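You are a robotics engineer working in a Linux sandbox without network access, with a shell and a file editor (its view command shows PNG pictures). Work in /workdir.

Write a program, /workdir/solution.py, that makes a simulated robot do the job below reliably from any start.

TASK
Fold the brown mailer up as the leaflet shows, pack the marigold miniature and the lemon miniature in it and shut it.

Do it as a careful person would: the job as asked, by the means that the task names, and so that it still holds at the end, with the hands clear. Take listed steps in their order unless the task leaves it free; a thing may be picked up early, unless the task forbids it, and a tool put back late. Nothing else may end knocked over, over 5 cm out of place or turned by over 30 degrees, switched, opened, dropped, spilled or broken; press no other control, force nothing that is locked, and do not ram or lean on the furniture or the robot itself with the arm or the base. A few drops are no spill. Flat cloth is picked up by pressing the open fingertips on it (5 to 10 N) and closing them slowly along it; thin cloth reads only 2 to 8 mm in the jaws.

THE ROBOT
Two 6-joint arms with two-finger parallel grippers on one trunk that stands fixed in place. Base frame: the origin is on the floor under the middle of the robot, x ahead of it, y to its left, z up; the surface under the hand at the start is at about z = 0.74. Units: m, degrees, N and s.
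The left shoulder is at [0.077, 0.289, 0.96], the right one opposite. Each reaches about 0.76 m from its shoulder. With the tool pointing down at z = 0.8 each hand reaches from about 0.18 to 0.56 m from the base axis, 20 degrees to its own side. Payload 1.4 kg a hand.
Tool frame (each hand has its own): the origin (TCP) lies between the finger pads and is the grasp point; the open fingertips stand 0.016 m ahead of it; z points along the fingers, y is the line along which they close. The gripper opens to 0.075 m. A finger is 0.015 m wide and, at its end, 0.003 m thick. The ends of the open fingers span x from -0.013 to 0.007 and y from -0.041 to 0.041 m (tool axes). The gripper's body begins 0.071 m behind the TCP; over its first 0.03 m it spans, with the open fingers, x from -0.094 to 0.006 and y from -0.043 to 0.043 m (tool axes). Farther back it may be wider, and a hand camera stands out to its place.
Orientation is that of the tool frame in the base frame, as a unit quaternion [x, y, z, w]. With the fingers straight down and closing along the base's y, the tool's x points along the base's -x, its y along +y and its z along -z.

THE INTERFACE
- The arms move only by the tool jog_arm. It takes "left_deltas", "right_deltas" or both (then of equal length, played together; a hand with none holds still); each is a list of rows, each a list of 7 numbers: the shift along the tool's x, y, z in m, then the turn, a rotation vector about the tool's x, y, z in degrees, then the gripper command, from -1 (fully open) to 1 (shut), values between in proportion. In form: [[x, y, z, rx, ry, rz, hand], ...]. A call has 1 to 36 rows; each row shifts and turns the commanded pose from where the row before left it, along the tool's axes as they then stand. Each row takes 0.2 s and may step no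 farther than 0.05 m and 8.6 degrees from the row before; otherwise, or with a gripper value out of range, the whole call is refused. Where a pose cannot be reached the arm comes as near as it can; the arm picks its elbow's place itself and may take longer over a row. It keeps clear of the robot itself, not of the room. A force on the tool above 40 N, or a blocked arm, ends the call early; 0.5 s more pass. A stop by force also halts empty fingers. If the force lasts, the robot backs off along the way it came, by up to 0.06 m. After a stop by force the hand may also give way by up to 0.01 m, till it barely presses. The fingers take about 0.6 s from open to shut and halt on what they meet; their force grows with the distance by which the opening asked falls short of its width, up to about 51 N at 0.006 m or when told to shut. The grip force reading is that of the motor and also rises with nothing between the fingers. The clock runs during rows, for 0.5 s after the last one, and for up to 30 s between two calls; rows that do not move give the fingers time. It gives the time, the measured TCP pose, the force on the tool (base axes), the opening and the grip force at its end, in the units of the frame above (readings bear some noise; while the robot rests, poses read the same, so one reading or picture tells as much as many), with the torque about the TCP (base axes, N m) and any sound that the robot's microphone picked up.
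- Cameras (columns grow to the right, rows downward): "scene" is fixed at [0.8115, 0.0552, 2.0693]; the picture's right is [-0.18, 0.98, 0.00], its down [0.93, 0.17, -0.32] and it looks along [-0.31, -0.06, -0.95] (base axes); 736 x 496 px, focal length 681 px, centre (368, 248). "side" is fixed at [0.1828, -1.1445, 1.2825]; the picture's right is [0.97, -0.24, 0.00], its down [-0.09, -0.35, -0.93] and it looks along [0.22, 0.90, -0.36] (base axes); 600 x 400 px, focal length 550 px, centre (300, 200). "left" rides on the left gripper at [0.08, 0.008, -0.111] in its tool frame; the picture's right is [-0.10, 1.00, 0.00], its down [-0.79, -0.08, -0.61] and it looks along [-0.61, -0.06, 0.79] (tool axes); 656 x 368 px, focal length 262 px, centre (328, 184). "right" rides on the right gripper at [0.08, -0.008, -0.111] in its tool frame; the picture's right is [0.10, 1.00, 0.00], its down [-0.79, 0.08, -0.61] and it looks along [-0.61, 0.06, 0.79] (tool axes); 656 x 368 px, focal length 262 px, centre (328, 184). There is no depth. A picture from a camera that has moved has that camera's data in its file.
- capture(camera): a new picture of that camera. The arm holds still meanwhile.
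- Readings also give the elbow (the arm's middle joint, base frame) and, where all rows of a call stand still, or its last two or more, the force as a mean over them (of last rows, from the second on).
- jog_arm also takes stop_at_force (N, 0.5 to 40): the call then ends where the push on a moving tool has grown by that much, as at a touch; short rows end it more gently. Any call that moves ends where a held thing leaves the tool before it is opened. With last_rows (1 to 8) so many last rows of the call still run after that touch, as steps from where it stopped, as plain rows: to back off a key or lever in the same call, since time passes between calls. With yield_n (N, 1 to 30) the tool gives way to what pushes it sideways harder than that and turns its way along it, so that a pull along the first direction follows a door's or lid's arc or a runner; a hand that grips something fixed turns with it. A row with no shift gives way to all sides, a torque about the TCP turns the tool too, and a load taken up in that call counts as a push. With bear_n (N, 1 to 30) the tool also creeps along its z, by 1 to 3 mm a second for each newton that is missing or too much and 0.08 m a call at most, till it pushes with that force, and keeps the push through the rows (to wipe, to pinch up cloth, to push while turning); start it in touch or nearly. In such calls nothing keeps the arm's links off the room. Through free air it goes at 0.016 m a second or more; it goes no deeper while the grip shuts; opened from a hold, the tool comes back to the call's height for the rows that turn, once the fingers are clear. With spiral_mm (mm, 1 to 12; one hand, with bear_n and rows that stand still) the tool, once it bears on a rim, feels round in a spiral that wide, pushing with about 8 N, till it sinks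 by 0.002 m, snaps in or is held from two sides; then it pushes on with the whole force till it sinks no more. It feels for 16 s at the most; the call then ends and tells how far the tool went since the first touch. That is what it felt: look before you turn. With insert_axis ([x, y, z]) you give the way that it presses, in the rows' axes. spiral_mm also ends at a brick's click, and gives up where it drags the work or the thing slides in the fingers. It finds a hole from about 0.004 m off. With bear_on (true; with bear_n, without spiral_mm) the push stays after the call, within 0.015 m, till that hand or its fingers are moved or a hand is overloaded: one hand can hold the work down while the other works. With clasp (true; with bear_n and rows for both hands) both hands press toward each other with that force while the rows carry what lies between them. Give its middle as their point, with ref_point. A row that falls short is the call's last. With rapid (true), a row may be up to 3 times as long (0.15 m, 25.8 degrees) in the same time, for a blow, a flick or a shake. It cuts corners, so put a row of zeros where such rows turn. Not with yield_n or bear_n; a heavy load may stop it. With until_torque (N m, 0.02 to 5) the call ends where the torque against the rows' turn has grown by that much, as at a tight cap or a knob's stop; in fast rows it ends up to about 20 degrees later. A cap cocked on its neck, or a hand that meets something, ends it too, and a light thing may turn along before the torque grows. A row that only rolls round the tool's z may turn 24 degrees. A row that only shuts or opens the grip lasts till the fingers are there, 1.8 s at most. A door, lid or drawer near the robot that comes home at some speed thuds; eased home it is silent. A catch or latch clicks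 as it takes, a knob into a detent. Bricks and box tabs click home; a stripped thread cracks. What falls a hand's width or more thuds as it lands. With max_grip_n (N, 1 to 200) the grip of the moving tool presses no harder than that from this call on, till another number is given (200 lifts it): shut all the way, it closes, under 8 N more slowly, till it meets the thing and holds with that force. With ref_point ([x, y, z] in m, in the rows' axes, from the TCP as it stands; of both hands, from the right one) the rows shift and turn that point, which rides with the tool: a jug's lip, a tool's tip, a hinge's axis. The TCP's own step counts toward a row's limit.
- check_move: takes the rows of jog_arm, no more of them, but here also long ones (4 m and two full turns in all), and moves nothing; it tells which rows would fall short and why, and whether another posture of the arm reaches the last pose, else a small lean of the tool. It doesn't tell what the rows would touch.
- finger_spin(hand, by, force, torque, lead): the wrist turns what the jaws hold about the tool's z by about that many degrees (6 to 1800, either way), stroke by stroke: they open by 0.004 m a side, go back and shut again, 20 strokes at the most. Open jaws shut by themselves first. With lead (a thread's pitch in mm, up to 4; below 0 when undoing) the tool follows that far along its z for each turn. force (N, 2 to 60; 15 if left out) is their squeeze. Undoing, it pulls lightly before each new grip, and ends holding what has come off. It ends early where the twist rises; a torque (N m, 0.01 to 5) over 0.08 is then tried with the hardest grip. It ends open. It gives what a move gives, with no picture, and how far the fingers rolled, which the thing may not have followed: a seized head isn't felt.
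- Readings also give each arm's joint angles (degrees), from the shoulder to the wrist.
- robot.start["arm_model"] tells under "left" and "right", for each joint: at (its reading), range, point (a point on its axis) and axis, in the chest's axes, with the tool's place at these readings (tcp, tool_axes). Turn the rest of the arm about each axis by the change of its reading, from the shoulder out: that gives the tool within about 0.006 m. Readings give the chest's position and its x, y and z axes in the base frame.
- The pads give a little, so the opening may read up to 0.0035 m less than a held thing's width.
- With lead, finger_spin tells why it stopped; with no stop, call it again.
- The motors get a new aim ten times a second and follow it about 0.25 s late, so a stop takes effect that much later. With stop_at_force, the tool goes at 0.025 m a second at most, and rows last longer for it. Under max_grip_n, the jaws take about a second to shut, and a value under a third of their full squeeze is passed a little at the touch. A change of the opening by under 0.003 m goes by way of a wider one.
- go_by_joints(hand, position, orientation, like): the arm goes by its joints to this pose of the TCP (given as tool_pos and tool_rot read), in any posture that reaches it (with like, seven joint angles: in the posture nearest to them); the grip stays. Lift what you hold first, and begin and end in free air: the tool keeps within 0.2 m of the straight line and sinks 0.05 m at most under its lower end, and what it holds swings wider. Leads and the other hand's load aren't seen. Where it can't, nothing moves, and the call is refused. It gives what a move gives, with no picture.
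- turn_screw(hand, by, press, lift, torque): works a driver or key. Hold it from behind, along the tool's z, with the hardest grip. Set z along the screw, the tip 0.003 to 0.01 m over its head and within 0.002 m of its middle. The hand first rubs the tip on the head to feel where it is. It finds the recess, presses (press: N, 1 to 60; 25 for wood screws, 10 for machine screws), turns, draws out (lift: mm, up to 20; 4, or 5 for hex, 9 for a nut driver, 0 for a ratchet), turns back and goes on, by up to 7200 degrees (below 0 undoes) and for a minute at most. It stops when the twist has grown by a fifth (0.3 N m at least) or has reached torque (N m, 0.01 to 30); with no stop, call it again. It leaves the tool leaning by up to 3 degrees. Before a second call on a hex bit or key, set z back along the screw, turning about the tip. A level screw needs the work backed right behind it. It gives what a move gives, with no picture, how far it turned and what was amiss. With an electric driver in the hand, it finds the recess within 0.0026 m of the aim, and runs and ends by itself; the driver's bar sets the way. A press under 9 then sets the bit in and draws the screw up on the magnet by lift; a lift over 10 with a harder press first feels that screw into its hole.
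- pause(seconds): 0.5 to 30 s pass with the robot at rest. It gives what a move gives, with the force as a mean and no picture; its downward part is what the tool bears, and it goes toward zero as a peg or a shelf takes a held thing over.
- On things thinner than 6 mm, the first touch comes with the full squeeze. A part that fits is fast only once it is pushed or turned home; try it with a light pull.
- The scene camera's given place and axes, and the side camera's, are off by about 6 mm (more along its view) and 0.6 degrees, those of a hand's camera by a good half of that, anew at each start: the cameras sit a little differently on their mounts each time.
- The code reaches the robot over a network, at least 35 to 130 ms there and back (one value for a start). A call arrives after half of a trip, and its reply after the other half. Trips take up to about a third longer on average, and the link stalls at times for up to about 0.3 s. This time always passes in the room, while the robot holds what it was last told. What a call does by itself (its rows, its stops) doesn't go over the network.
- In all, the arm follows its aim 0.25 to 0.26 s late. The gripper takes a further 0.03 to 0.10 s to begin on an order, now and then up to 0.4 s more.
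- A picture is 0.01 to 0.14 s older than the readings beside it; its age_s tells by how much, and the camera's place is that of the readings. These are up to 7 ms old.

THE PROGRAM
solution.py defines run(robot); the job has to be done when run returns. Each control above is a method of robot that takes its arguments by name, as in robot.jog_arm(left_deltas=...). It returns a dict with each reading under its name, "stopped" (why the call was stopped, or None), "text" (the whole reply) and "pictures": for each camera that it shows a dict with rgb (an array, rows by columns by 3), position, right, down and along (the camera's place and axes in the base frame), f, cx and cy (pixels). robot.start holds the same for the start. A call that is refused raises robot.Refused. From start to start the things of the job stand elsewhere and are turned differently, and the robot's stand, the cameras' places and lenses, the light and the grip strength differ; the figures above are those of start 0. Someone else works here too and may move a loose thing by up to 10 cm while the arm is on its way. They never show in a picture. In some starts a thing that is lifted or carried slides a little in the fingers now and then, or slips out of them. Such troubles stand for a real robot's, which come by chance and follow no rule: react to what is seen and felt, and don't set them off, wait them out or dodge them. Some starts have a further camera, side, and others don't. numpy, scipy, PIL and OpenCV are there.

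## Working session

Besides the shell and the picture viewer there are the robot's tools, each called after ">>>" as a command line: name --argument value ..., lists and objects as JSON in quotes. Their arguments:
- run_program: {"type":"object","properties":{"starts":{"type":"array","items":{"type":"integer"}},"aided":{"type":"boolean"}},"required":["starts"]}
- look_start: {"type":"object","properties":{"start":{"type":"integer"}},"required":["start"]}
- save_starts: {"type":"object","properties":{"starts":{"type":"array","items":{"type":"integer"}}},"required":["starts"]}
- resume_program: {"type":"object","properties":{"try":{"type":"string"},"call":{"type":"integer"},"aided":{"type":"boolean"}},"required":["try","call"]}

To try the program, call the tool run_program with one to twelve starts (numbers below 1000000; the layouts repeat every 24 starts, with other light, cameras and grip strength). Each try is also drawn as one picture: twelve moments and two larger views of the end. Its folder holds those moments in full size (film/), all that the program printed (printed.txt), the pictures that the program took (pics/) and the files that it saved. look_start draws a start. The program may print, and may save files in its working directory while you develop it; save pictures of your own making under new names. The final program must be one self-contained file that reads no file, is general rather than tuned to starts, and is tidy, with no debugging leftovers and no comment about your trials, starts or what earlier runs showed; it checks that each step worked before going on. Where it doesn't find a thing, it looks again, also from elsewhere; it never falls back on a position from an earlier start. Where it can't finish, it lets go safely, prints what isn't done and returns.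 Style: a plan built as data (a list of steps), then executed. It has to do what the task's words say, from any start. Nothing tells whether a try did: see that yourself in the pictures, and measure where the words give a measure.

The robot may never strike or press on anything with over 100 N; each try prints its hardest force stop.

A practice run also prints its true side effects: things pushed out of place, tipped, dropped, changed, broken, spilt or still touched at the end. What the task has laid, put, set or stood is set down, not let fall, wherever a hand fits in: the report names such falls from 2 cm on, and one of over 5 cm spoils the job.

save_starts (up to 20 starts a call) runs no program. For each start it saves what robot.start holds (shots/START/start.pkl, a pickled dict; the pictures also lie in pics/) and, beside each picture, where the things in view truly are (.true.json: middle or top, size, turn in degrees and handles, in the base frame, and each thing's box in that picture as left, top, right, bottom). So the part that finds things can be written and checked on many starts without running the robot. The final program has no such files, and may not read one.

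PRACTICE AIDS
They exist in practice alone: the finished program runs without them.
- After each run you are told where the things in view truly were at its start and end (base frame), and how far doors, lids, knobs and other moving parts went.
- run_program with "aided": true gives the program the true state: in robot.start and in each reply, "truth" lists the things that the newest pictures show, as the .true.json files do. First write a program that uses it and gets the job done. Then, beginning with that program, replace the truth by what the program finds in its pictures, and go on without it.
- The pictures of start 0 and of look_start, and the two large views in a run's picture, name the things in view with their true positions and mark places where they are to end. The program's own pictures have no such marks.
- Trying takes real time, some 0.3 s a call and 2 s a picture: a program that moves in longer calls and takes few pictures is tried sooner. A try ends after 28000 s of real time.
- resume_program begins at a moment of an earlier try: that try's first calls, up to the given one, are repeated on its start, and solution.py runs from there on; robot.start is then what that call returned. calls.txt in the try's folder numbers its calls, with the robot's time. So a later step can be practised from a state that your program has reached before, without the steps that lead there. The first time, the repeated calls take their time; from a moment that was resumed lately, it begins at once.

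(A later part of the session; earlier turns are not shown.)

```bash
cd /workdir; cat src/4_watch.py src/5_fold.py
```

```text
# ---------------------------------------------------------------- knowing where things are

HOME = Frame(x=0.42, y=0, yaw=-90)
SURVEY = (At(110, -40, 90, (10, 10, 15)), At(150, -50, 130, (-20, 0, 15)), At(170, -30, 120, (-10, -50, 300)),
          At(70, -70, 90, (50, -10, 270)), At(90, 0, 80, (0, -10, 270)), At(150, -70, 90, (50, 10, 195)),
          At(60, -50, 120, (30, -40, 225)), At(0, -10, 100, (-20, -30, 240)), At(70, 0, 130, (50, 10, 180)))
REST = At(400, -120, 215, (0, 0, 270))
STANDBY = At(210, -20, 115, (26, -10, -90))


class Watcher:
    """The robot with its hands and cameras, and what it knows of the mailer."""

    def __init__(self, robot):
        self.link, self.mailer = Link(robot), Mailer()
        self.left, self.right = self.hands = [Hand(self.link, name, self.mailer) for name in ("left", "right")]
        self.fixed = {name: None for name in ("scene", "side") if name in robot.start["pictures"]}

    def other(self, hand):
        return self.right if hand is self.left else self.left

    def together(self, moves, step=BRISK, **options):
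        self.link.play({hand: hand.path(places, step) for hand, places in moves.items()}, **options)

    def rest(self):
        self.together({hand: [hand.pose_at(REST, HOME)] for hand in self.hands}, step=FAST)

    def stand_by(self, *hands):
        self.together({hand: [hand.pose_at(STANDBY, HOME)] for hand in hands or self.hands}, step=0.03)

    def view(self, camera):
        view = View(self.link.call("capture", camera=camera)["pictures"][camera])
        if self.fixed.get(camera):
            view.position, view.axes = self.fixed[camera]
        for hand in self.hands:
            if hand.name == camera:
                position, axes = hand.reading
                view.mounted = axes.T @ (view.position - position), axes.T @ view.axes
                view.position, view.axes = camera_of(hand, hand.joints, view.mounted, hand.offsets, hand.shift, hand.mount)
            view.hide(solids_of(hand, hand.name == camera))
        return view

    def find_mailer(self):
        view = self.view("scene")
        self.mailer.update(zip(("x", "y", "yaw"), find_blank(view)[1:]), lying=1)
        if fit_mailer([view], self.mailer, dict(x=0.02, y=0.02, yaw=5)) < 0.5:
            raise Trouble("found no flat mailer")
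        return view

    def survey(self, hand):
        """Calibrate an arm by looking at the flat blank in several postures."""
        sightings = []
        for place in SURVEY:
            hand.go(hand.pose_at(place, HOME), step=FAST)
            view = self.view(hand.name)
            share, information = aim_camera(view, self.mailer, (14, 6, 6, 3)[min(len(sightings), 3)], vec(5, 5, 5, 0.02, 0.02, 0.02))
            if share > 0.55:
                noise = np.linalg.inv(information) + np.diag(vec(0.12, 0.12, 0.12, 0.0005, 0.0005, 0.0005) ** 2)
                sightings.append((hand.joints, view.mounted, view.position, view.axes, np.linalg.cholesky(np.linalg.inv(noise)).T / 1.5))
                calibrate(hand, sightings)
                hand.wanted = hand.pose
        hand.go(hand.pose_at(REST, HOME), step=FAST)
        if len(sightings) < 6:
            raise Trouble(f"the {hand.name} camera made out too little of the mailer")

    def calibrate_all(self):
        self.rest()
        view = self.find_mailer()
        aim_camera(view, self.mailer, 0, vec(0.6, 0.6, 0.6, 0.006, 0.006, 0.012))
        self.fixed["scene"] = view.position, view.axes
        if "side" in self.fixed:
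            view = self.view("side")
            aim_camera(view, self.mailer, 2.5, vec(0.8, 0.8, 0.8, 0.02, 0.02, 0.008))
            self.fixed["side"] = view.position, view.axes
        for hand in self.hands:
            self.survey(hand)

    def views(self):
        """Pictures from the fixed cameras and from the hands that are well above the table."""
        return [self.view(camera) for camera in (*self.fixed, *(hand.name for hand in self.hands if hand.tip[2] > 50))]

    def look(self, *creases):
        fit_mailer(self.views(), self.mailer, dict(x=0.01, y=0.01, yaw=4))

    def require(self, crease, low, high=180):
        if not low <= self.mailer[crease] <= high:
            raise Trouble(f"the {crease} crease stands at {self.mailer[crease]:.0f} degrees")


# ---------------------------------------------------------------- folding

UP = vec(0, 0, 1)


class Flap:
    """Fingertip places on a panel that lies toward `out` from its hinge when flat."""

    def __init__(self, hinge, out, height=0):
        self.hinge, self.out = vec(*hinge, height), vec(*out, 0)

    def directions(self, angle):
        c, s = cos_sin(angle)
        return self.out * c + UP * s, UP * c - self.out * s

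    def behind(self, angle, radius, lean, force=0):
        along, onward = self.directions(angle)
        return At(*self.hinge + radius * along - 3 * onward, lean, push=force * onward)

    def on_edge(self, angle, radius, start, lean, force):
        """On the flap's edge, which the fingertip met at the given start, pressing toward the hinge."""
        along, onward = self.directions(angle)
        return At(*start + radius * (along - self.out), lean, push=1.5 * (angle > 0) * onward - force * along)


DRAG_SPOTS = (((176, 0), (-176, 0)), ((112, 78), (-112, -78)), ((-112, 78), (112, -78)),
              ((60, 170), (-50, -80)), ((-60, 170), (50, -80)), ((0, 170), (0, -76)))
ON_BACK_WALL = (0, 92, (0, 48, 0))
ON_LID = (0, 196, (0, 40, 0))
OVER_THE_WALL = At(24, 130, 195, (0, 26, 0), 75)
ON_FLAP = (166, 0, (30, 0, 0), 75)
INSIDE = (42, -7, (12, -32, -90))
ASTRIDE_WALL = (0, -26, -90)

# The ear's angle and the lean of the finger that pushes it there
EAR_SWEEPS = {
    "back": ((-20, 32, 8, 210), (10, 32, 8, 210), (35, 40, -8, 225), (60, 40, -24, 225),
             (80, 40, -32, 225), (100, 40, -32, 225), (125, 32, -32, 212), (152, 24, -32, 200)),
    "front": ((-20, 0, -40, 210), (10, 8, -40, 210), (35, 16, -40, 210), (60, 24, -32, 210),
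              (80, 32, -24, 210), (100, 32, -16, 210), (125, 32, -8, 210), (152, 32, 0, 210)),
}


class Folder(Watcher):
    @property
    def lid_hand(self):
        return self.left if self.mailer.axes[1, 1] > 0 else self.right

    def drag_blank(self, goal):
        """Press two fingers on the blank and slide it toward a place, by a turn of 50 degrees at most."""
        mailer = self.mailer
        turn, shift = np.clip(1.1 * wrap(goal["yaw"] - mailer["yaw"]), -50, 50), goal.centre - mailer.centre
        pairs = np.array([[(*spot, 0) for spot in pair[::k]] for pair in DRAG_SPOTS for k in (1, -1)]) / 1000
        pair = max(pairs, key=lambda pair: (yawed(mailer["yaw"] + turn / 2) @ unit(pair[0] - pair[1]))[1])

        def spot(hand, t):
            return mailer.centre + shift * t + yawed(mailer["yaw"] + turn * t) @ pair[self.hands.index(hand)]

        def place(hand, t, z, press=0, pull=0):
            return hand.upright(spot(hand, t) + UP * z / 1000, pull * unit(spot(hand, t + 0.01) - spot(hand, t)) - press * UP)

        self.together({hand: [place(hand, 0, 60), place(hand, 0, 12)] for hand in self.hands}, step=FAST)
        for hand in self.hands:
            hand.settle()
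        self.together({hand: [place(hand, 0, 1), place(hand, 0, 1, 7)] for hand in self.hands}, step=CREEP)
        self.together({hand: [place(hand, t, 1, 7, 3) for t in np.linspace(0, 1, 9)] for hand in self.hands}, step=0.004)
        self.together({hand: [hand.upright(hand.fingertips), hand.upright(hand.fingertips + 0.06 * UP)] for hand in self.hands}, step=SLOW)

    @property
    def sideways(self):
        return Frame(x=0.39, y=-0.01, yaw=0) if wrap(self.mailer["yaw"] + 90) > 0 else Frame(x=0.39, y=0.01, yaw=180)

    def lay_sideways(self):
        self.look()
        goal = self.sideways
        for _ in range(6):
            if self.mailer.near(goal, 0.015, 5):
                return
            self.drag_blank(goal)
            self.look()
        raise Trouble("the blank does not slide into place")

    def lift_edge(self, hand, flap, radius, heading, rows):
        """Press the flat of the finger on a flat flap's edge and raise the flap by friction. The rows give
        the flap's angle, the finger's lean over it and the force."""
        def lean(tilt):
            return (*-tilt * flap.out[:2], heading)

        edge = flap.hinge + (radius + 2) * flap.out
        hand.go(At(*edge + 14 * flap.out + 30 * UP, lean(10)), step=0.03)
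        edge[2] = hand.feel(*(edge + 14 * flap.out)[:2], lean(10)) - 0.6
        hand.go(At(*edge + 2 * flap.out, lean(10)), flap.on_edge(0, radius, edge, lean(10), 10), step=CREEP)
        hand.go(*(flap.on_edge(0, radius, edge, lean(10), force) for force in (2, rows[0][2])), step=CREEP)
        miss = (hand.tip - edge) @ flap.out + 2
        if abs(miss) > 8:
            raise Trouble("the finger did not meet the flap's edge")
        edge += min(miss, 0) * flap.out
        hand.go(*(flap.on_edge(angle, radius, edge, lean(tilt), force) for angle, tilt, force in rows), step=0.006)
        self.link.wait(3)
        hand.go(flap.on_edge(rows[-1][0] - 6, radius, edge, lean(0), 1), At(*edge + 14 * flap.out + 85 * UP, lean(-8)),
                At(*edge + 30 * flap.out + 55 * UP, lean(-22)), step=0.012)

    def lift_base(self, hand):
        """Raise the base by the front wall's edge, so that a finger fits under it."""
        self.lift_edge(hand, Flap((-25, 53.5), (0, -1)), 160.2, 180,
                       ((1, 10, 7), (2, 10, 7), (3.5, 10, 7), (6, 10, 7), (15, 10, 7), (27, 6, 7), (46, 0, 5.5)))

    def crease_back(self, hand, holder):
        """Fold the base over onto the lid, far enough for the crease to stay square."""
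        base = Flap((-10, 53.5), (0, -1))

        def sweep(*rows, step):
            hand.go(*(base.behind(angle, radius, (0, -tilt, 180), force) for angle, radius, tilt, force in rows), step=step)

        hand.go(At(-10, -130, 22, (0, -38, 180)), At(-10, -115, 18, (0, -40, 180)))
        hand.settle()
        hand.go(At(-10, -84, 16, (0, -40, 180)), step=0.012)
        sweep((20, 133, 40, 1), (40, 130, 40, 1), (55, 128, 40, 2), (85, 128, 40, 2), (100, 128, 38, 2), (122, 128, 32, 2), step=0.012)
        self.link.wait(5)
        sweep((102, 128, 36, 0), (82, 128, 40, 0), (62, 128, 42, 0), (52, 120, 46, 0), step=BRISK)
        holder.ease_off()
        holder.go(At(0, 110, 22, ON_BACK_WALL[2]), At(0, 196, 22, ON_LID[2]))
        holder.hold_down(*ON_LID, force=14)
        sweep((50, 78, 50, 0), (70, 60, 48, 1), (90, 54, 44, 2), (110, 52, 38, 3), (125, 52, 32, 4), (140, 52, 26, 5), step=SLOW)
        sweep((152, 52, 22, 8), step=0.004)
        self.link.wait(5)
        sweep((135, 52, 26, 0), (120, 54, 32, 0), (100, 60, 42, 0), (75, 68, 48, 0), (60, 108, 42, 0), step=0.015)
        holder.ease_off()

    def fold_back(self):
        if self.mailer["back"] < 5:
            self.lay_sideways()
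        holder, hand = self.lid_hand, self.other(self.lid_hand)
        self.together({hand: [At(-25, -150, 90, (0, 10, 180))],
                       holder: [At(0, 150, 110, ON_BACK_WALL[2]), At(0, 92, 35, ON_BACK_WALL[2])]}, step=FAST)
        holder.hold_down(*ON_BACK_WALL)
        self.look("back", "front")
        for _ in range(2):
            if self.mailer["back"] < 11:
                self.lift_base(hand)
                self.look("back", "front")
        self.require("back", 11)
        self.crease_back(hand, holder)
        self.together({holder: [At(24, 200, 120, (0, 30, 0)), OVER_THE_WALL],
                       hand: [At(0, -100, 130, (0, -30, 180)), At(0, -220, 150, (0, -10, 180))]}, step=0.03)
        self.look("back", "front")
        self.require("back", 72)

    def carry_home(self, hand, hold):
        """With the front wall pinched: slide the mailer to its place, its lid away from the robot, and let go."""
        mailer = self.mailer
        frames = [mailer.toward(Frame(HOME, x=0.41), t) for t in np.linspace(0, 1, 10)]
        hand.go(*(hand.pose_at(hold._replace(z=hold.z + 3), frame) for frame in frames[1:]), step=0.012, turn=5, carrying=True)
        mailer.update(frames[-1])
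        hand.go(hold._replace(z=hold.z + 1))
        hand.grip(75)
        hand.go(At(24, -65, 80, (0, 0, 0), 75))
        self.stand_by()

    def tip_back(self):
        """Pinch the front wall of the lying mailer and tip it back onto its base."""
        hand, base = self.lid_hand, Flap((24, 53.5), (0, -1))

        def astride(radius, tilt, gap):
            return At(*base.hinge + radius * base.directions(self.mailer["back"])[0], (0, tilt, 0), gap)

        def holding(angle, tilt, force=0, height=0):
            along = base.directions(angle)[0]
            return At(*base.hinge + 107 * along + up_the_wall * vec(0, *cos_sin(90 - tilt)) + height * UP, (0, tilt, 0), push=-force * along)

        hand.go(OVER_THE_WALL, astride(190, 24, 75), step=0.03)
        hand.settle()
        hand.go(astride(160, 20, 75), astride(128, 14, 75), step=0.012)
        hand.grip(0)
        hand.check_pinch()
        hand.settle()
        up_the_wall = hand.tip[2] - 106
        hand.go(holding(85, 12, 3), holding(70, 8, 3), holding(55, 6, 2), holding(40, 4, 1), holding(25, 3), holding(10, 3),
                holding(0, 3, height=3), step=0.01, carrying=True)
        self.mailer.update(lying=0, front=45)
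        self.carry_home(hand, holding(0, 3))

    def face_mailer(self, *creases):
        """Stand by and look; if the mailer has strayed, take it back by its front wall."""
        self.stand_by()
        self.look(*creases)
        if not self.mailer.near(HOME, 0.035, 12):
            hold = At(24, -54 - 20 * cos_sin(self.mailer["front"])[0], 32, (0, 3, 0))
            hand = max(self.hands, key=lambda hand: hand.margin(hold))
            hand.go(hold._replace(z=90, gap=70), step=0.03)
            hand.settle()
            hand.go(hold._replace(gap=70), step=0.012)
            hand.grip(0)
            hand.check_pinch()
            self.carry_home(hand, hold._replace(v=-54))
            self.look("front", *creases)

    def stand_up(self):
        if self.mailer["lying"]:
            self.tip_back()
        self.face_mailer("back", "lid", "front")
        self.require("back", 60)

    def hold_flap(self, hand):
        hand.go(At(200, -20, 100, *ON_FLAP[2:]), At(*ON_FLAP[:2], 35, *ON_FLAP[2:]), step=FAST)
        hand.hold_down(*ON_FLAP, force=20)

    def leave_flap(self, hand):
        hand.ease_off()
        hand.go(At(200, -20, 100, *ON_FLAP[2:]), At(200, -30, 100, (25, -10, -60)))

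    def hold_inside(self, hand):
        lean = INSIDE[2]
        hand.go(At(170, -50, 100, lean), At(42, -50, 80, lean), At(42, -18, 22, lean), step=0.025)
        hand.hold_down(*INSIDE)

    def leave_inside(self, hand):
        lean = INSIDE[2]
        hand.ease_off()
        hand.go(At(42, -18, 22, lean), At(42, -50, 80, lean), At(170, -50, 100, lean))

    def fold_front(self):
        hand, wall = self.right, Flap((20, -53.5), (0, -1))

        def sweep(*rows, step):
            hand.go(*(wall.behind(angle, radius, (8, -tilt, 0), force) for angle, radius, tilt, force in rows), step=step)

        self.hold_flap(self.left)
        self.look("front")
        hand.go(At(120, -100, 100, (15, -10, -15)), At(20, -115, 60, (8, -12, 0)), At(20, -112, 24, (8, -14, 0)), step=FAST)
        hand.settle()
        sweep((35, 42, 14, 0), (60, 40, 14, 3), (90, 40, 14, 4), (115, 40, 14, 4), (135, 40, 12, 5), step=SLOW)
        sweep((150, 40, 10, 7), step=0.004)
        self.link.wait(5)
        sweep((135, 38, 12, 0), (110, 38, 14, 0), (85, 40, 14, 0), (65, 44, 14, 0), (65, 85, 10, 0), step=0.012)
        hand.go(At(170, -60, 100, (25, -8, -60)), step=FAST)
        self.leave_flap(self.left)
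        self.face_mailer("back", "lid", "front")
        self.require("front", 78)

    def fold_ear(self, hand, which):
        """Sweep an ear round with the very tip of the finger, low down, where it does not tip its wall."""
        side = 1 if which == "back" else -1

        def behind(angle, lean_u, lean_v, heading, force=0):
            c, s = cos_sin(angle)
            back = vec(s, side * c, 0)
            corners = 1000 * block((-7, 6), (-3, 3), (0,)) @ attitude(lean_u, lean_v, heading).T
            place = (vec(88.3, side * 53.5, 7 + 3 * max(s, 0) - corners[:, 2].min()) + np.interp(angle, (55, 152), (30, 34)) * vec(c, -side * s, 0)
                     + (0.75 - (corners @ back).min()) * back)
            return At(*place, (lean_u, lean_v, heading), push=-force * back)

        sweep = EAR_SWEEPS[which]
        lean = sweep[0][1:]
        if which == "back":
            hand.go(At(190, 30, 70, lean), At(175, 80, 40, lean), At(160, 84, 14, lean), step=0.025)
            hand.settle()
            hand.go(At(122, 84, 12, lean), step=0.012)
        else:
            hand.go(At(175, -30, 60, (20, -25, 212)), At(165, -70, 50, lean), At(125, -86, 35, lean), At(118, -82, 14, lean), step=0.025)
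            hand.settle()
        hand.go(*(behind(*row, 2 * (row[0] > 0)) for row in sweep[:6]), step=0.007, turn=4)
        hand.go(*(behind(*row, 2) for row in sweep[6:]), step=CREEP)
        self.link.wait(4)
        hand.go(*(behind(*row) for row in sweep[6:3:-1]), step=SLOW)
        hand.go(At(150, 10 if which == "back" else -25, 35, sweep[4][1:]))

    def fold_ears(self, side):
        hand = getattr(self, side)
        ears = {which: f"{side} {which} ear" for which in ("back", "front")}
        self.hold_inside(self.other(hand))
        self.look("back", "lid", "front", *ears.values())
        self.nudge_back(hand)
        for which, ear in ears.items():
            if self.mailer[ear] < 70:
                self.fold_ear(hand, which)
        self.leave_inside(self.other(hand))
        self.face_mailer("back", "lid", "front", *ears.values())
        for ear in ears.values():
            self.require(ear, 70, 115)

    def nudge_back(self, hand):
        """The back wall stays where it is pushed within some degrees: push it upright by the wing."""
        lean = (48, -6, -88)
        hand.go(At(200, 20, 90, (40, -4, -100)), At(185, 112, 95, lean), At(104, 112, 95, lean), step=0.025)
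        hand.settle()
        hand.go(At(104, 42, 100, lean), step=0.01)
        hand.go(At(104, 75, 100, lean), At(190, 75, 95, lean), At(200, 20, 90, (35, -4, -110)))

    def nudge_front(self, hand):
        lean = (32, -18, 205)
        hand.go(At(170, -50, 70, lean), At(125, -90, 50, lean), At(72, -88, 38, lean), step=0.025)
        hand.go(At(72, -52, 38, lean), step=SLOW)
        hand.go(At(72, -80, 40, lean), At(130, -85, 60, lean), At(190, -30, 90, (30, -10, -100)))

    def lift_side(self, hand):
        """Raise the side flap by its edge, so that a finger fits under it."""
        hand.go(At(230, 0, 80, (10, 0, -90)), step=0.03)
        self.lift_edge(hand, Flap((90.8, 0), (1, 0)), 111.2, -90,
                       ((1.5, 10, 6), (3, 10, 6), (5, 10, 6), (9, 10, 6), (20, 10, 5), (35, 5, 4), (47, 0, 3)))

    def raise_side(self, hand):
        flap = Flap((90.8, -9), (1, 0))

        def sweep(*rows, step):
            hand.go(*(flap.behind(angle, radius, (*lean, -90), force) for angle, radius, lean, force in rows), step=step)

        hand.go(At(220, -9, 18, (40, 0, -90)))
        hand.settle()
        hand.go(At(182, -9, 13, (40, 0, -90)), step=0.012)
        sweep((25, 90, (42, 0), 1), (45, 90, (44, -5), 1), (65, 88, (44, -10), 1), (88, 80, (42, -14), 1), step=0.012)
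        self.link.wait(3)
        sweep((60, 90, (44, -10), 0), (32, 100, (42, -4), 0), step=BRISK)

    def roll_side(self, hand):
        """Roll the inner wall over the ears with the inner jaw, near its edge; the outer jaw backs the wall."""
        def inner_jaw(outer, bend, radius, lean_u, lean_v, gap, force=0):
            wall = Flap((90.8, -9), (1, 0))
            knee = wall.hinge + 54.8 * wall.directions(outer)[0] + 4.6 * wall.directions(outer + bend / 2)[0]
            along, onward = wall.directions(outer + bend)
            return At(*knee + radius * along - 3 * onward, (lean_u, lean_v, -90), gap, 1, force * onward)

        hand.go(inner_jaw(30, 10, 42, 42, -4, 50))
        hand.grip(50)
        hand.settle()
        hand.go(inner_jaw(50, 12, 42, 44, -8, 50, 1), inner_jaw(70, 14, 42, 44, -12, 50, 1), inner_jaw(88, 16, 43, 42, -16, 50, 1), step=0.01)
        hand.go(inner_jaw(90, 35, 43, 36, -22, 50, 2), inner_jaw(90, 55, 42, 30, -24, 50, 2), step=0.006)
        hand.go(inner_jaw(90, 75, 41, 22, -26, 50, 2), inner_jaw(90, 90, 40, 16, -26, 50, 2), step=0.006)
        hand.go(*(inner_jaw(90, bend, 39, lean, -26, gap, 1) for bend, lean, gap in
                  ((102, 12, 47), (114, 8, 44), (124, 5, 40), (133, 2, 36))), step=0.004)
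        hand.go(*(inner_jaw(90, bend, 39, lean, -26, gap, 1) for bend, lean, gap in
                  ((141, 0, 32), (148, 0, 28), (155, 0, 24), (161, 0, 20))), step=0.004)
        hand.go(*(At(92.5 - gap / 2, -9, 16, ASTRIDE_WALL, gap) for gap in (16, 12, 9)))

    def lock_side(self, hand):
        """Squeeze the doubled wall shut, then slide a light grip down it till its tabs click into their slots."""
        astride, clicks = At(88.5, -9, 18, ASTRIDE_WALL), self.link.clicks
        for squeeze in (7, 10, 5):
            hand.go(astride._replace(gap=11))
            hand.grip(0, max_grip_n=30)
            hand.go(astride, astride._replace(z=8, push=(0, 0, -1.5 * squeeze)), step=0.003, max_grip_n=squeeze)
            hand.go(astride._replace(z=8), step=SLOW)
            hand.grip(11, max_grip_n=200)
            if self.link.clicks > clicks:
                break
        hand.grip(24)
        hand.go(At(88, -40, 80, ASTRIDE_WALL, 24), At(170, -40, 110, (20, -15, -90), 24))
        return self.link.clicks > clicks

    def fold_side(self, side):
        hand = getattr(self, side)
        outer, top, inner = creases = [f"{side} {panel}" for panel in ("outer", "top", "inner")]

        def look(*more):
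            self.stand_by(hand)
            self.look(*creases, *more)

        self.hold_inside(self.other(hand))
        self.look("back", "lid", "front", *creases)
        self.nudge_back(hand)
        self.nudge_front(hand)
        look("back", "lid", "front")
        for _ in range(2):
            if self.mailer[outer] < 8:
                self.lift_side(hand)
                look()
        self.require(outer, 8)
        if self.mailer[outer] < 28:
            self.raise_side(hand)
            look()
            self.require(outer, 22)
        self.roll_side(hand)
        locked = self.lock_side(hand)
        self.leave_inside(self.other(hand))
        self.face_mailer("back", "lid", *creases)
        if not locked:
            raise Trouble("the tabs did not click into their slots")
        self.require(outer, 80)
```

```bash
cd /workdir; cat src/6_pack.py src/7_lid.py src/8_job.py
```

```text
# ---------------------------------------------------------------- the miniatures

# Each painting: its ground, the band across its foot, and blots given by colour, middle and half axes in mm
Painting = namedtuple("Painting", "ground band blots")
PAINTINGS = {
    "marigold": Painting((220, 208, 135), (63, 115, 168), (
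        ((224, 224, 224), (0, -21), (10, 10)), ((211, 97, 48), (0, 16.5), (14, 14)),
        ((110, 49, 30), (0, 16.5), (5.5, 5.5)), ((70, 125, 70), (8, -4), (6, 4)))),
    "lemon": Painting((210, 182, 190), (52, 115, 99), (
        ((215, 215, 215), (0, -17.5), (22, 11)), ((215, 195, 47), (-7, -9), (11, 8.5)),
        ((215, 195, 47), (6, -13.5), (11, 8.5)), ((70, 125, 90), (8, 6), (4, 7)))),
}
MINIATURE = vec(0.052, 0.074, 0.016)


def hues(rgb):
    """Colour in terms that the light shifts but does not scale."""
    r, g, b = np.moveaxis(np.log(rgb), -1, 0)
    return np.stack([1.6 * (r - g), g - b, 0.4 * (r + g)], -1).astype(np.float32)


def painted(painting, yaw, cell):
    """A miniature as seen from above, with a dark margin, and the mask that holds both."""
    steps = np.arange(-round(0.05 / cell), round(0.05 / cell) + 1) * cell * 1000
    x, y = np.moveaxis(np.stack(np.meshgrid(steps, steps, indexing="ij"), -1) @ yawed(yaw)[:2, :2], -1, 0)
    beyond = np.maximum(abs(x) - 500 * MINIATURE[0], abs(y) - 500 * MINIATURE[1])
    rgb = np.where((y < -16.5)[..., None], painting.band, painting.ground).astype(np.float32)
    for colour, (mx, my), (rx, ry) in painting.blots:
        rgb[np.hypot((x - mx) / rx, (y - my) / ry) < 1] = colour
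    rgb[beyond > 0] = 95
    return hues(cv2.GaussianBlur(rgb, (0, 0), 0.003 / cell) + 6), (beyond < 3).astype(np.float32)


def match_painting(view, painting, centre, halves, height, cell, yaws):
    """The best score (1 is perfect), x, y and yaw of a painting on a level patch of a view."""
    xs, ys = (np.arange(c - half - 0.05, c + half + 0.05 + 2 * cell, cell) for c, half in zip(centre, halves))
    pixels = view.pixels(np.stack([*np.meshgrid(xs, ys, indexing="ij"), np.full((len(xs), len(ys)), height)], -1)).astype(np.float32)
    image = hues(cv2.GaussianBlur(cv2.remap(view.smooth, pixels, None, cv2.INTER_LINEAR, borderValue=(90, 90, 90)), (0, 0), 0.0025 / cell))
    found = []
    for yaw in yaws:
        shape, mask = painted(painting, yaw, cell)
        shape = (shape - shape[mask > 0].mean(0)) * mask[..., None]
        sums = [cv2.matchTemplate(np.ascontiguousarray(layer), mask, cv2.TM_CCORR) for layer in (*np.moveaxis(image, -1, 0), (image ** 2).sum(-1))]
        variance = sums[3] - sum(total ** 2 for total in sums[:3]) / mask.sum()
        scores = (2 * cv2.matchTemplate(image, shape, cv2.TM_CCORR) - variance) / (shape ** 2).sum()
        i, j = np.unravel_index(scores.argmax(), scores.shape)
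        found.append((scores.max(), xs[i + len(mask) // 2], ys[j + len(mask) // 2], yaw))
    return max(found)


def find_painting(view, painting, centre=(0.45, 0), halves=(0.25, 0.6), height=TABLE + MINIATURE[2]):
    _, x, y, yaw = match_painting(view, painting, centre, halves, height, 0.003, range(-180, 180, 12))
    return match_painting(view, painting, (x, y), (0.008, 0.008), height, 0.001, np.arange(yaw - 12, yaw + 12.1, 1.5))


GRASP = At(0, -3, 0, (0, -32, -90), 75)
CAMERA_CORNER = vec(0.1, 0, -0.12)
IN_THE_TRAY = 35
OVER_THE_TRAY = At(10, -55, 95, (0, -14, -90), 75)


class Packer(Folder):
    def locate(self, name, camera, **where):
        score, x, y, yaw = find_painting(self.view(camera), PAINTINGS[name], **where)
        return Frame(x=x, y=y, yaw=yaw) if score > 0.68 else None

    def search(self, name):
        """Where a miniature lies: by the scene camera, again with the arms out of the way, then from elsewhere."""
        found = self.locate(name, "scene")
        if not found:
            self.rest()
            for camera in (*self.fixed, "left", "right"):
                found = found or self.locate(name, camera)
        if not found:
            raise Trouble(f"the {name} miniature is nowhere to be seen")
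        return found

    def graspable(self, hand, place):
        """The miniature's frame, turned so that the hand best reaches it from its -v end; None if it cannot."""
        def ease(frame):
            pose = hand.pose_at(GRASP, frame)
            x, y, _ = pose.position + pose.axes @ CAMERA_CORNER
            room = min(x - 0.22, 0.58 - abs(y), abs(y - self.mailer["y"]) - 0.17 if self.mailer["back"] > 30 else 1)
            return min(hand.margin(pose), hand.margin(hand.pose_at(GRASP._replace(z=60), frame)), 4 + 500 * room)

        best = max((Frame(place, yaw=place["yaw"] + turn) for turn in (0, 180)), key=ease)
        return best if ease(best) > 4 else None

    def slide(self, hand, place, goal):
        """Press a fingertip on a miniature and draw it a little toward a place."""
        start, shift = place.centre + UP * MINIATURE[2], goal.centre - place.centre
        shift *= min(1, 0.07 / np.linalg.norm(shift))
        hand.go(hand.upright(start + 0.05 * UP), hand.upright(start + 0.012 * UP), step=FAST)
        hand.settle()
        hand.go(hand.upright(start), hand.upright(start, -5 * UP), hand.upright(start + shift, 2 * unit(shift) - 5 * UP), step=CREEP)
        hand.go(hand.upright(hand.fingertips), hand.upright(hand.fingertips + 0.05 * UP), step=SLOW)

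    def reach_for(self, name):
        """Bring a hand over a miniature, till its own camera agrees on where that lies."""
        place = self.search(name)
        for _ in range(6):
            hand = self.left if place["y"] > self.mailer["y"] else self.right
            frame = self.graspable(hand, place)
            if frame:
                hand.go(*(hand.pose_at(GRASP._replace(z=z), frame) for z in (90, 60)), step=FAST)
                hand.settle()
                seen = self.locate(name, hand.name, centre=place.centre, halves=(0.12, 0.12))
                if seen and seen.near(place, 0.015, 10):
                    return hand, Frame(seen, yaw=frame["yaw"] + wrap(seen["yaw"] - place["yaw"]))
            else:
                self.slide(hand, place, Frame(x=0.44, y=hand.sign * 0.36))
                seen = None
            if not seen:
                self.rest()
            place = seen or self.search(name)
        raise Trouble(f"could not get a hand to the {name} miniature")

    def pick(self, name):
        """Gives the hand that holds the miniature, and the hand's place when the miniature stands on the table."""
        hand, frame = self.reach_for(name)
        with hand.working_in(frame):
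            hand.go(GRASP._replace(z=28))
            hold = GRASP._replace(z=hand.feel(*GRASP[:2], GRASP.lean, GRASP.gap) + 2)
            hand.go(hold, step=CREEP)
            hand.grip(0, max_grip_n=35)
            hold = hold._replace(gap=0)
            hand.go(hold._replace(z=25), step=SLOW, carrying=True)
        self.check_hold(hand)
        return hand, hold

    def check_hold(self, hand):
        if abs(hand.opening - 1000 * MINIATURE[0]) > 5:
            raise Slip("the jaws do not hold the miniature")

    def set_down(self, hand, hold):
        self.check_hold(hand)
        hand.go(hold._replace(z=hand.feel(hold.u, hold.v, hold.lean, level=hold.z)))
        hand.grip(64, max_grip_n=200)
        hand.go(hold._replace(v=hold.v - 4, z=30, gap=64), hold._replace(v=hold.v - 14, z=80, gap=64), step=0.012)

    def room_at(self, x, y):
        """How far a place lies from what the blank and the hands will sweep."""
        outline = np.vstack([rim[::3, :2] for rim in RIMS.values()]) / 1000
        frames = [self.mailer.toward(self.sideways, t) for t in np.linspace(0, 1, 8)]
        swept = np.vstack([outline @ frame.axes[:2, :2].T + frame.centre[:2] for frame in frames])
        return min(np.linalg.norm(swept - (x, y), axis=1).min(), abs(y) - 0.2)

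    def set_aside(self, name):
        """Move a miniature out of the way if it lies in it."""
        place = self.search(name)
        if self.room_at(place["x"], place["y"]) > 0.08:
            return
        hand, hold = self.pick(name)
        spots = [(x, hand.sign * y) for y in (0.36, 0.4, 0.44, 0.48) for x in (0.45, 0.49, 0.53)]
        x, y = max(spots, key=lambda spot: min(self.room_at(*spot), 0.12))
        with hand.working_in(Frame(x=x, y=y, yaw=-90)):
            hand.go(hold._replace(z=25), carrying=True)
            self.set_down(hand, hold)
        self.rest()

    def packed(self, name, hand):
        """Whether a miniature is seen to lie in the tray."""
        hand.go(OVER_THE_TRAY)
        seen = self.locate(name, hand.name, centre=self.mailer.centre, halves=(0.07, 0.1))
        hand.go(At(170, -50, 100, GRASP.lean, 64))
        return seen and (abs(self.mailer.axes.T @ (seen.centre - self.mailer.centre)) < (0.065, 0.032, 1)).all()

    def pack(self, name):
        hand, hold = self.pick(name)
        hand.go(hold._replace(u=190, v=-25, z=30), carrying=True)
        self.look()
        hand.go(hold._replace(u=150, v=-20, z=78), hold._replace(u=IN_THE_TRAY, v=-8, z=78), carrying=True)
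        hand.settle()
        self.set_down(hand, hold._replace(u=IN_THE_TRAY, v=-4, z=hold.z + 1.5))
        if not self.packed(name, hand):
            raise Trouble(f"the {name} miniature is not in the tray")
        self.face_mailer("back", "lid")


# ---------------------------------------------------------------- the lid

BEHIND_THE_BOX = (25, 65, (55, 0, -90))
ON_SIDE_WALL = At(88.5, -28, 30, (0, -36, -90))


class Shutter(Packer):
    def pinch_wall(self, hand):
        above = ON_SIDE_WALL._replace(v=-40, z=78, gap=28)
        hand.go(At(170, -50, 100, (12, -30, -90), 28), above, step=0.03)
        hand.settle()
        hand.go(ON_SIDE_WALL._replace(gap=28), step=0.012)
        hand.grip(0)
        hand.go(ON_SIDE_WALL._replace(push=(0, 0, -6)))

    def leave_wall(self, hand):
        hand.go(ON_SIDE_WALL)
        hand.grip(28)
        hand.go(ON_SIDE_WALL._replace(v=-40, z=78, gap=28), At(170, -50, 100, (12, -30, -90), 28))

    def lid(self):
        return Flap((0, 53.5 + 54.1 * cos_sin(self.mailer["back"])[0]), (0, 1), 54.7)

    def crease_tuck(self, hand):
        """Pinch the tuck flap from the side and twist it about its crease."""
        mailer, lid = self.mailer, self.lid()
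        standing = mailer["back"] + mailer["lid"]

        def holding(angle, bend, gap=0, back=0, force=0):
            crease = lid.hinge + 104.5 * lid.directions(angle)[0]
            pinch = At(*crease + vec(40 + 0.55 * back, 0, 23 + 0.85 * back), (32, 0, 0), gap, push=(0, force, 0))
            return hand.swung(pinch, crease, (angle + bend - 90, 0, 0))

        hand.go(At(170, -10, 200, (25, -10, -30), 44), holding(standing, 0, 44, 55), step=0.03)
        hand.settle()
        hand.go(holding(standing, 0, 44), step=0.012)
        hand.grip(0)
        hand.go(*(holding(np.interp(bend, (0, 100), (standing, 74)), bend, force=2) for bend in range(10, 101, 10)), turn=5)
        self.link.wait(4)
        hand.go(*(holding(angle, bend) for angle, bend in ((80, 85), (86, 70), (92, 55))))
        hand.grip(30)
        hand.go(holding(92, 55, 30, 50), At(170, -10, 170, (35, -10, -60), 30), step=0.03)

    def wing_root(self, height):
        lid = self.lid()
        return lid.hinge + height * lid.directions(self.mailer["back"] + self.mailer["lid"])[0] + vec(82.4, 0, 0)

    def twist_wing(self, hand):
        """Pinch a wing and twist it about its crease."""
        root = self.wing_root(58)

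        def holding(bend, gap=0, back=0):
            return hand.swung(At(*root + vec(20 + back, 0, 0.5 * back), (46, 0, 0), gap), root, (0, 0, -bend))

        hand.go(At(200, -10, 140, (35, -10, -40), 44), holding(0, 44, 60), step=0.03)
        hand.settle()
        hand.go(holding(0, 44), step=0.012)
        hand.grip(0)
        hand.go(*(holding(bend) for bend in range(15, 121, 15)))
        self.link.wait(3)
        hand.go(*(holding(bend) for bend in (105, 90, 75)), turn=7)
        hand.grip(30)
        hand.go(holding(75, 30, 50))

    def squeeze_wing(self, hand):
        """Slide the jaws over a wing and the lid and squeeze the two together; the wing springs back to square."""
        root = self.wing_root(62)

        def astride(u, front, gap, force=0):
            return At(*root + vec(u, gap / 2 - front, 0), (58, 0, 0), gap, push=(-force, 0, 0))

        hand.go(At(170, -20, 135, (45, -12, -35), 46), astride(45, 32, 46), step=0.025)
        hand.settle()
        hand.go(astride(15, 32, 46), astride(0, 33, 46, 2), astride(-20, 31, 42, 2), astride(-38, 27, 36, 1), step=0.006)
        hand.go(*(astride(-40, gap - 3, gap) for gap in (28, 22, 16, 13)))
        hand.go(*(astride(-40, gap - 8, gap) for gap in (20, 32, 44, 56, 68)))
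        hand.go(astride(-40, 60, 68), astride(30, 60, 68), At(190, -30, 130, (35, -12, -50), 68))

    def back_up(self, hand):
        """Stand a finger on the table against the back wall."""
        u, v, lean = BEHIND_THE_BOX
        hand.go(At(190, 10, 90, (40, -5, -90)), At(170, 85, 35, lean), At(u, 85, 15, lean), step=0.025)
        hand.settle()
        hand.go(At(u, v, 15, lean), step=SLOW)
        hand.hold_down(*BEHIND_THE_BOX, force=13)

    def leave_back(self, hand):
        u, v, lean = BEHIND_THE_BOX
        hand.go(hand.held, At(u, v + 8, 8, lean), step=SLOW)
        hand.go(At(u, 85, 15, lean), At(170, 85, 35, lean), At(190, 10, 90, (40, -5, -90)))

    def tuck_in(self, hand):
        """Bring the lid down by the tuck flap, squeeze that past square and lower it in behind the front wall.
        The rear jaw keeps the lid down while the front one lets go."""
        lid = Flap((-15, 57), (0, 1), 54.7)

        def on_tuck(lid, angle, bend):
            along, onward = lid.directions(angle + bend)
            return lid.hinge + 104.5 * lid.directions(angle)[0] + 31 * along - 0.75 * onward

        def on_lid(angle):
            along, onward = lid.directions(angle)
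            return lid.hinge + 64 * along - 0.75 * onward

        def by_tip(tip, side, tilt, gap, push=(0, 0, 0)):
            return hand.swung(At(*tip + vec(0, side * gap / 2, 2.5), (28, 0, 0), gap, push=push), tip, (tilt, 0, 0))

        def pressing(angle, bend, tilt, gap, force, weight=0):
            return by_tip(on_tuck(lid, angle, bend), 1, tilt, gap, force * lid.directions(angle + bend)[1] + weight * lid.directions(angle)[1])

        def astride(angle, bend, *forces):
            span = on_lid(angle) - on_tuck(lid, angle, bend)
            return pressing(angle, bend, np.degrees(np.arctan2(span[2], span[1])), np.linalg.norm(span) + 2, *forces)

        standing = self.mailer["back"] + self.mailer["lid"]
        start = on_tuck(Flap((-15, self.lid().hinge[1]), (0, 1), 54.7), standing, self.mailer["tuck"])
        hand.go(At(170, -10, 200, (25, -10, -30), 64), by_tip(start + 25 * UP, 1, 14, 64), step=0.03)
        hand.settle()
        hand.go(by_tip(start, 1, 14, 64), step=SLOW)
        hand.go(*(pressing(angle, 76, tilt, 64, 3) for angle, tilt in ((100, 10), (112, 6), (124, 2), (134, -4)) if angle > standing), step=0.006)
        hand.go(*(astride(*row) for row in ((139, 80, 3.5), (141, 90, 4.5))), step=0.003)
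        hand.go(*(astride(*row) for row in ((143, 100, 4.5), (145, 110, 4), (146, 115, 3))), step=0.003)
        hand.go(*(astride(angle, 115, 1.5, 2) for angle in (152, 158, 163)), step=0.004)
        hand.go(*(by_tip(on_lid(angle), -1, tilt, gap, (0, 0, -3)) for angle, tilt, gap in
                  ((165, 22, 44), (167, 16, 48), (169, 10, 54), (170, 5, 61), (171, 1, 68))), step=0.003)
        hand.go(by_tip(on_lid(171) + 40 * UP, -1, 1, 68), step=SLOW)
        hand.go(At(0, -20, 190, (28, -12, 0), 68), At(170, -10, 190, (25, -10, -30), 68))

    def press_lid(self, hand):
        """Press the lid home with a fingertip near its front edge."""
        lean = (6, -8, -30)
        hand.go(At(120, -20, 170, (15, -10, -30)), At(0, -28, 130, lean), At(0, -28, 105, lean), step=0.03)
        hand.settle()
        hand.go(At(0, -30, 75, lean), At(0, -33, 56, lean, push=(0, 0, -4)), step=CREEP)
        hand.go(At(0, -33, 55, lean, push=(0, 0, -10)), At(0, -37, 55, lean, push=(0, -3, -10)), step=CREEP)
        self.link.wait(6)
        hand.go(At(0, -37, 56, lean), At(0, -37, 80, lean), step=CREEP)
        hand.go(At(0, -30, 150, lean), At(170, -10, 170, (25, -10, -30)))

    def fold_wing(self, side):
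        hand, wing = getattr(self, side), f"{side} wing"
        self.pinch_wall(self.other(hand))
        self.look("back", "lid", wing)
        if self.mailer[wing] < 45:
            self.twist_wing(hand)
            self.stand_by(hand)
            self.look("lid", wing)
            self.require(wing, 45)
        self.squeeze_wing(hand)
        self.leave_wall(self.other(hand))
        self.face_mailer("back", "lid", wing)
        self.require(wing, 80, 110)

    def fold_tuck(self):
        self.pinch_wall(self.left)
        self.look("back", "lid", "tuck")
        self.crease_tuck(self.right)
        self.leave_wall(self.left)
        self.face_mailer("back", "lid", "tuck")
        self.require("tuck", 40)

    def shut_lid(self):
        mailer = self.mailer
        if mailer["tuck"] < 40:
            self.fold_tuck()
        if mailer["back"] + mailer["lid"] < 160:
            self.back_up(self.left)
            self.look("back", "lid", "tuck")
            self.tuck_in(self.right)
            self.leave_back(self.left)
            self.face_mailer("back", "lid", "tuck")
            self.require("lid", 160 - mailer["back"])
        self.press_lid(self.right)
        self.stand_by()
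        self.link.wait(5)
        self.look("back", "lid")
        self.require("lid", 174 - mailer["back"])


# ---------------------------------------------------------------- the plan

class Job(Shutter):
    def let_go(self):
        """Release whatever is held and draw both hands out the way their fingers point."""
        for hand in self.hands:
            hand.start_afresh()
            if hand.opening > 0.4:
                hand.grip(min(hand.opening + 20, 75), max_grip_n=200)
            pose = hand.wanted
            ways = [pose._replace(position=pose.position - back * pose.axes[:, 2] + 0.04 * UP) for back in (0.09, 0.06, 0.03, 0)]
            hand.go(next((way for way in ways if hand.margin(way) > 0), pose), step=0.012)
        self.rest()

    def attempt(self, step):
        for tried in range(TRIES):
            try:
                if tried:
                    self.let_go()
                    self.look(*PANELS)
                step.action(self, *step.arguments)
                return True
            except Trouble as trouble:
                print(f"Trouble in trying to {step.what}: {trouble}")
        return False


Step = namedtuple("Step", "what action arguments", defaults=((),))
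TRIES = 3
PLAN = [
    Step("find the mailer and calibrate the arms on it", Job.calibrate_all),
    Step("move the marigold miniature out of the way", Job.set_aside, ("marigold",)),
    Step("move the lemon miniature out of the way", Job.set_aside, ("lemon",)),
    Step("fold the back wall", Job.fold_back),
    Step("stand the mailer on its base", Job.stand_up),
    Step("fold the front wall", Job.fold_front),
    Step("fold the right ears in", Job.fold_ears, ("right",)),
    Step("fold the left ears in", Job.fold_ears, ("left",)),
    Step("roll and lock the left wall", Job.fold_side, ("left",)),
    Step("roll and lock the right wall", Job.fold_side, ("right",)),
    Step("pack the marigold miniature", Job.pack, ("marigold",)),
    Step("pack the lemon miniature", Job.pack, ("lemon",)),
    Step("fold the left wing", Job.fold_wing, ("left",)),
    Step("fold the right wing", Job.fold_wing, ("right",)),
    Step("fold the tuck flap", Job.fold_tuck),
    Step("shut the lid", Job.shut_lid),
]


def run(robot):
    job = Job(robot)
    for number, step in enumerate(PLAN):
        if not job.attempt(step):
            print("Not done: " + "; ".join(step.what for step in PLAN[number:]))
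            break
    try:
        job.let_go()
    except Trouble as trouble:
        print(f"The hands could not be drawn clear: {trouble}")
```

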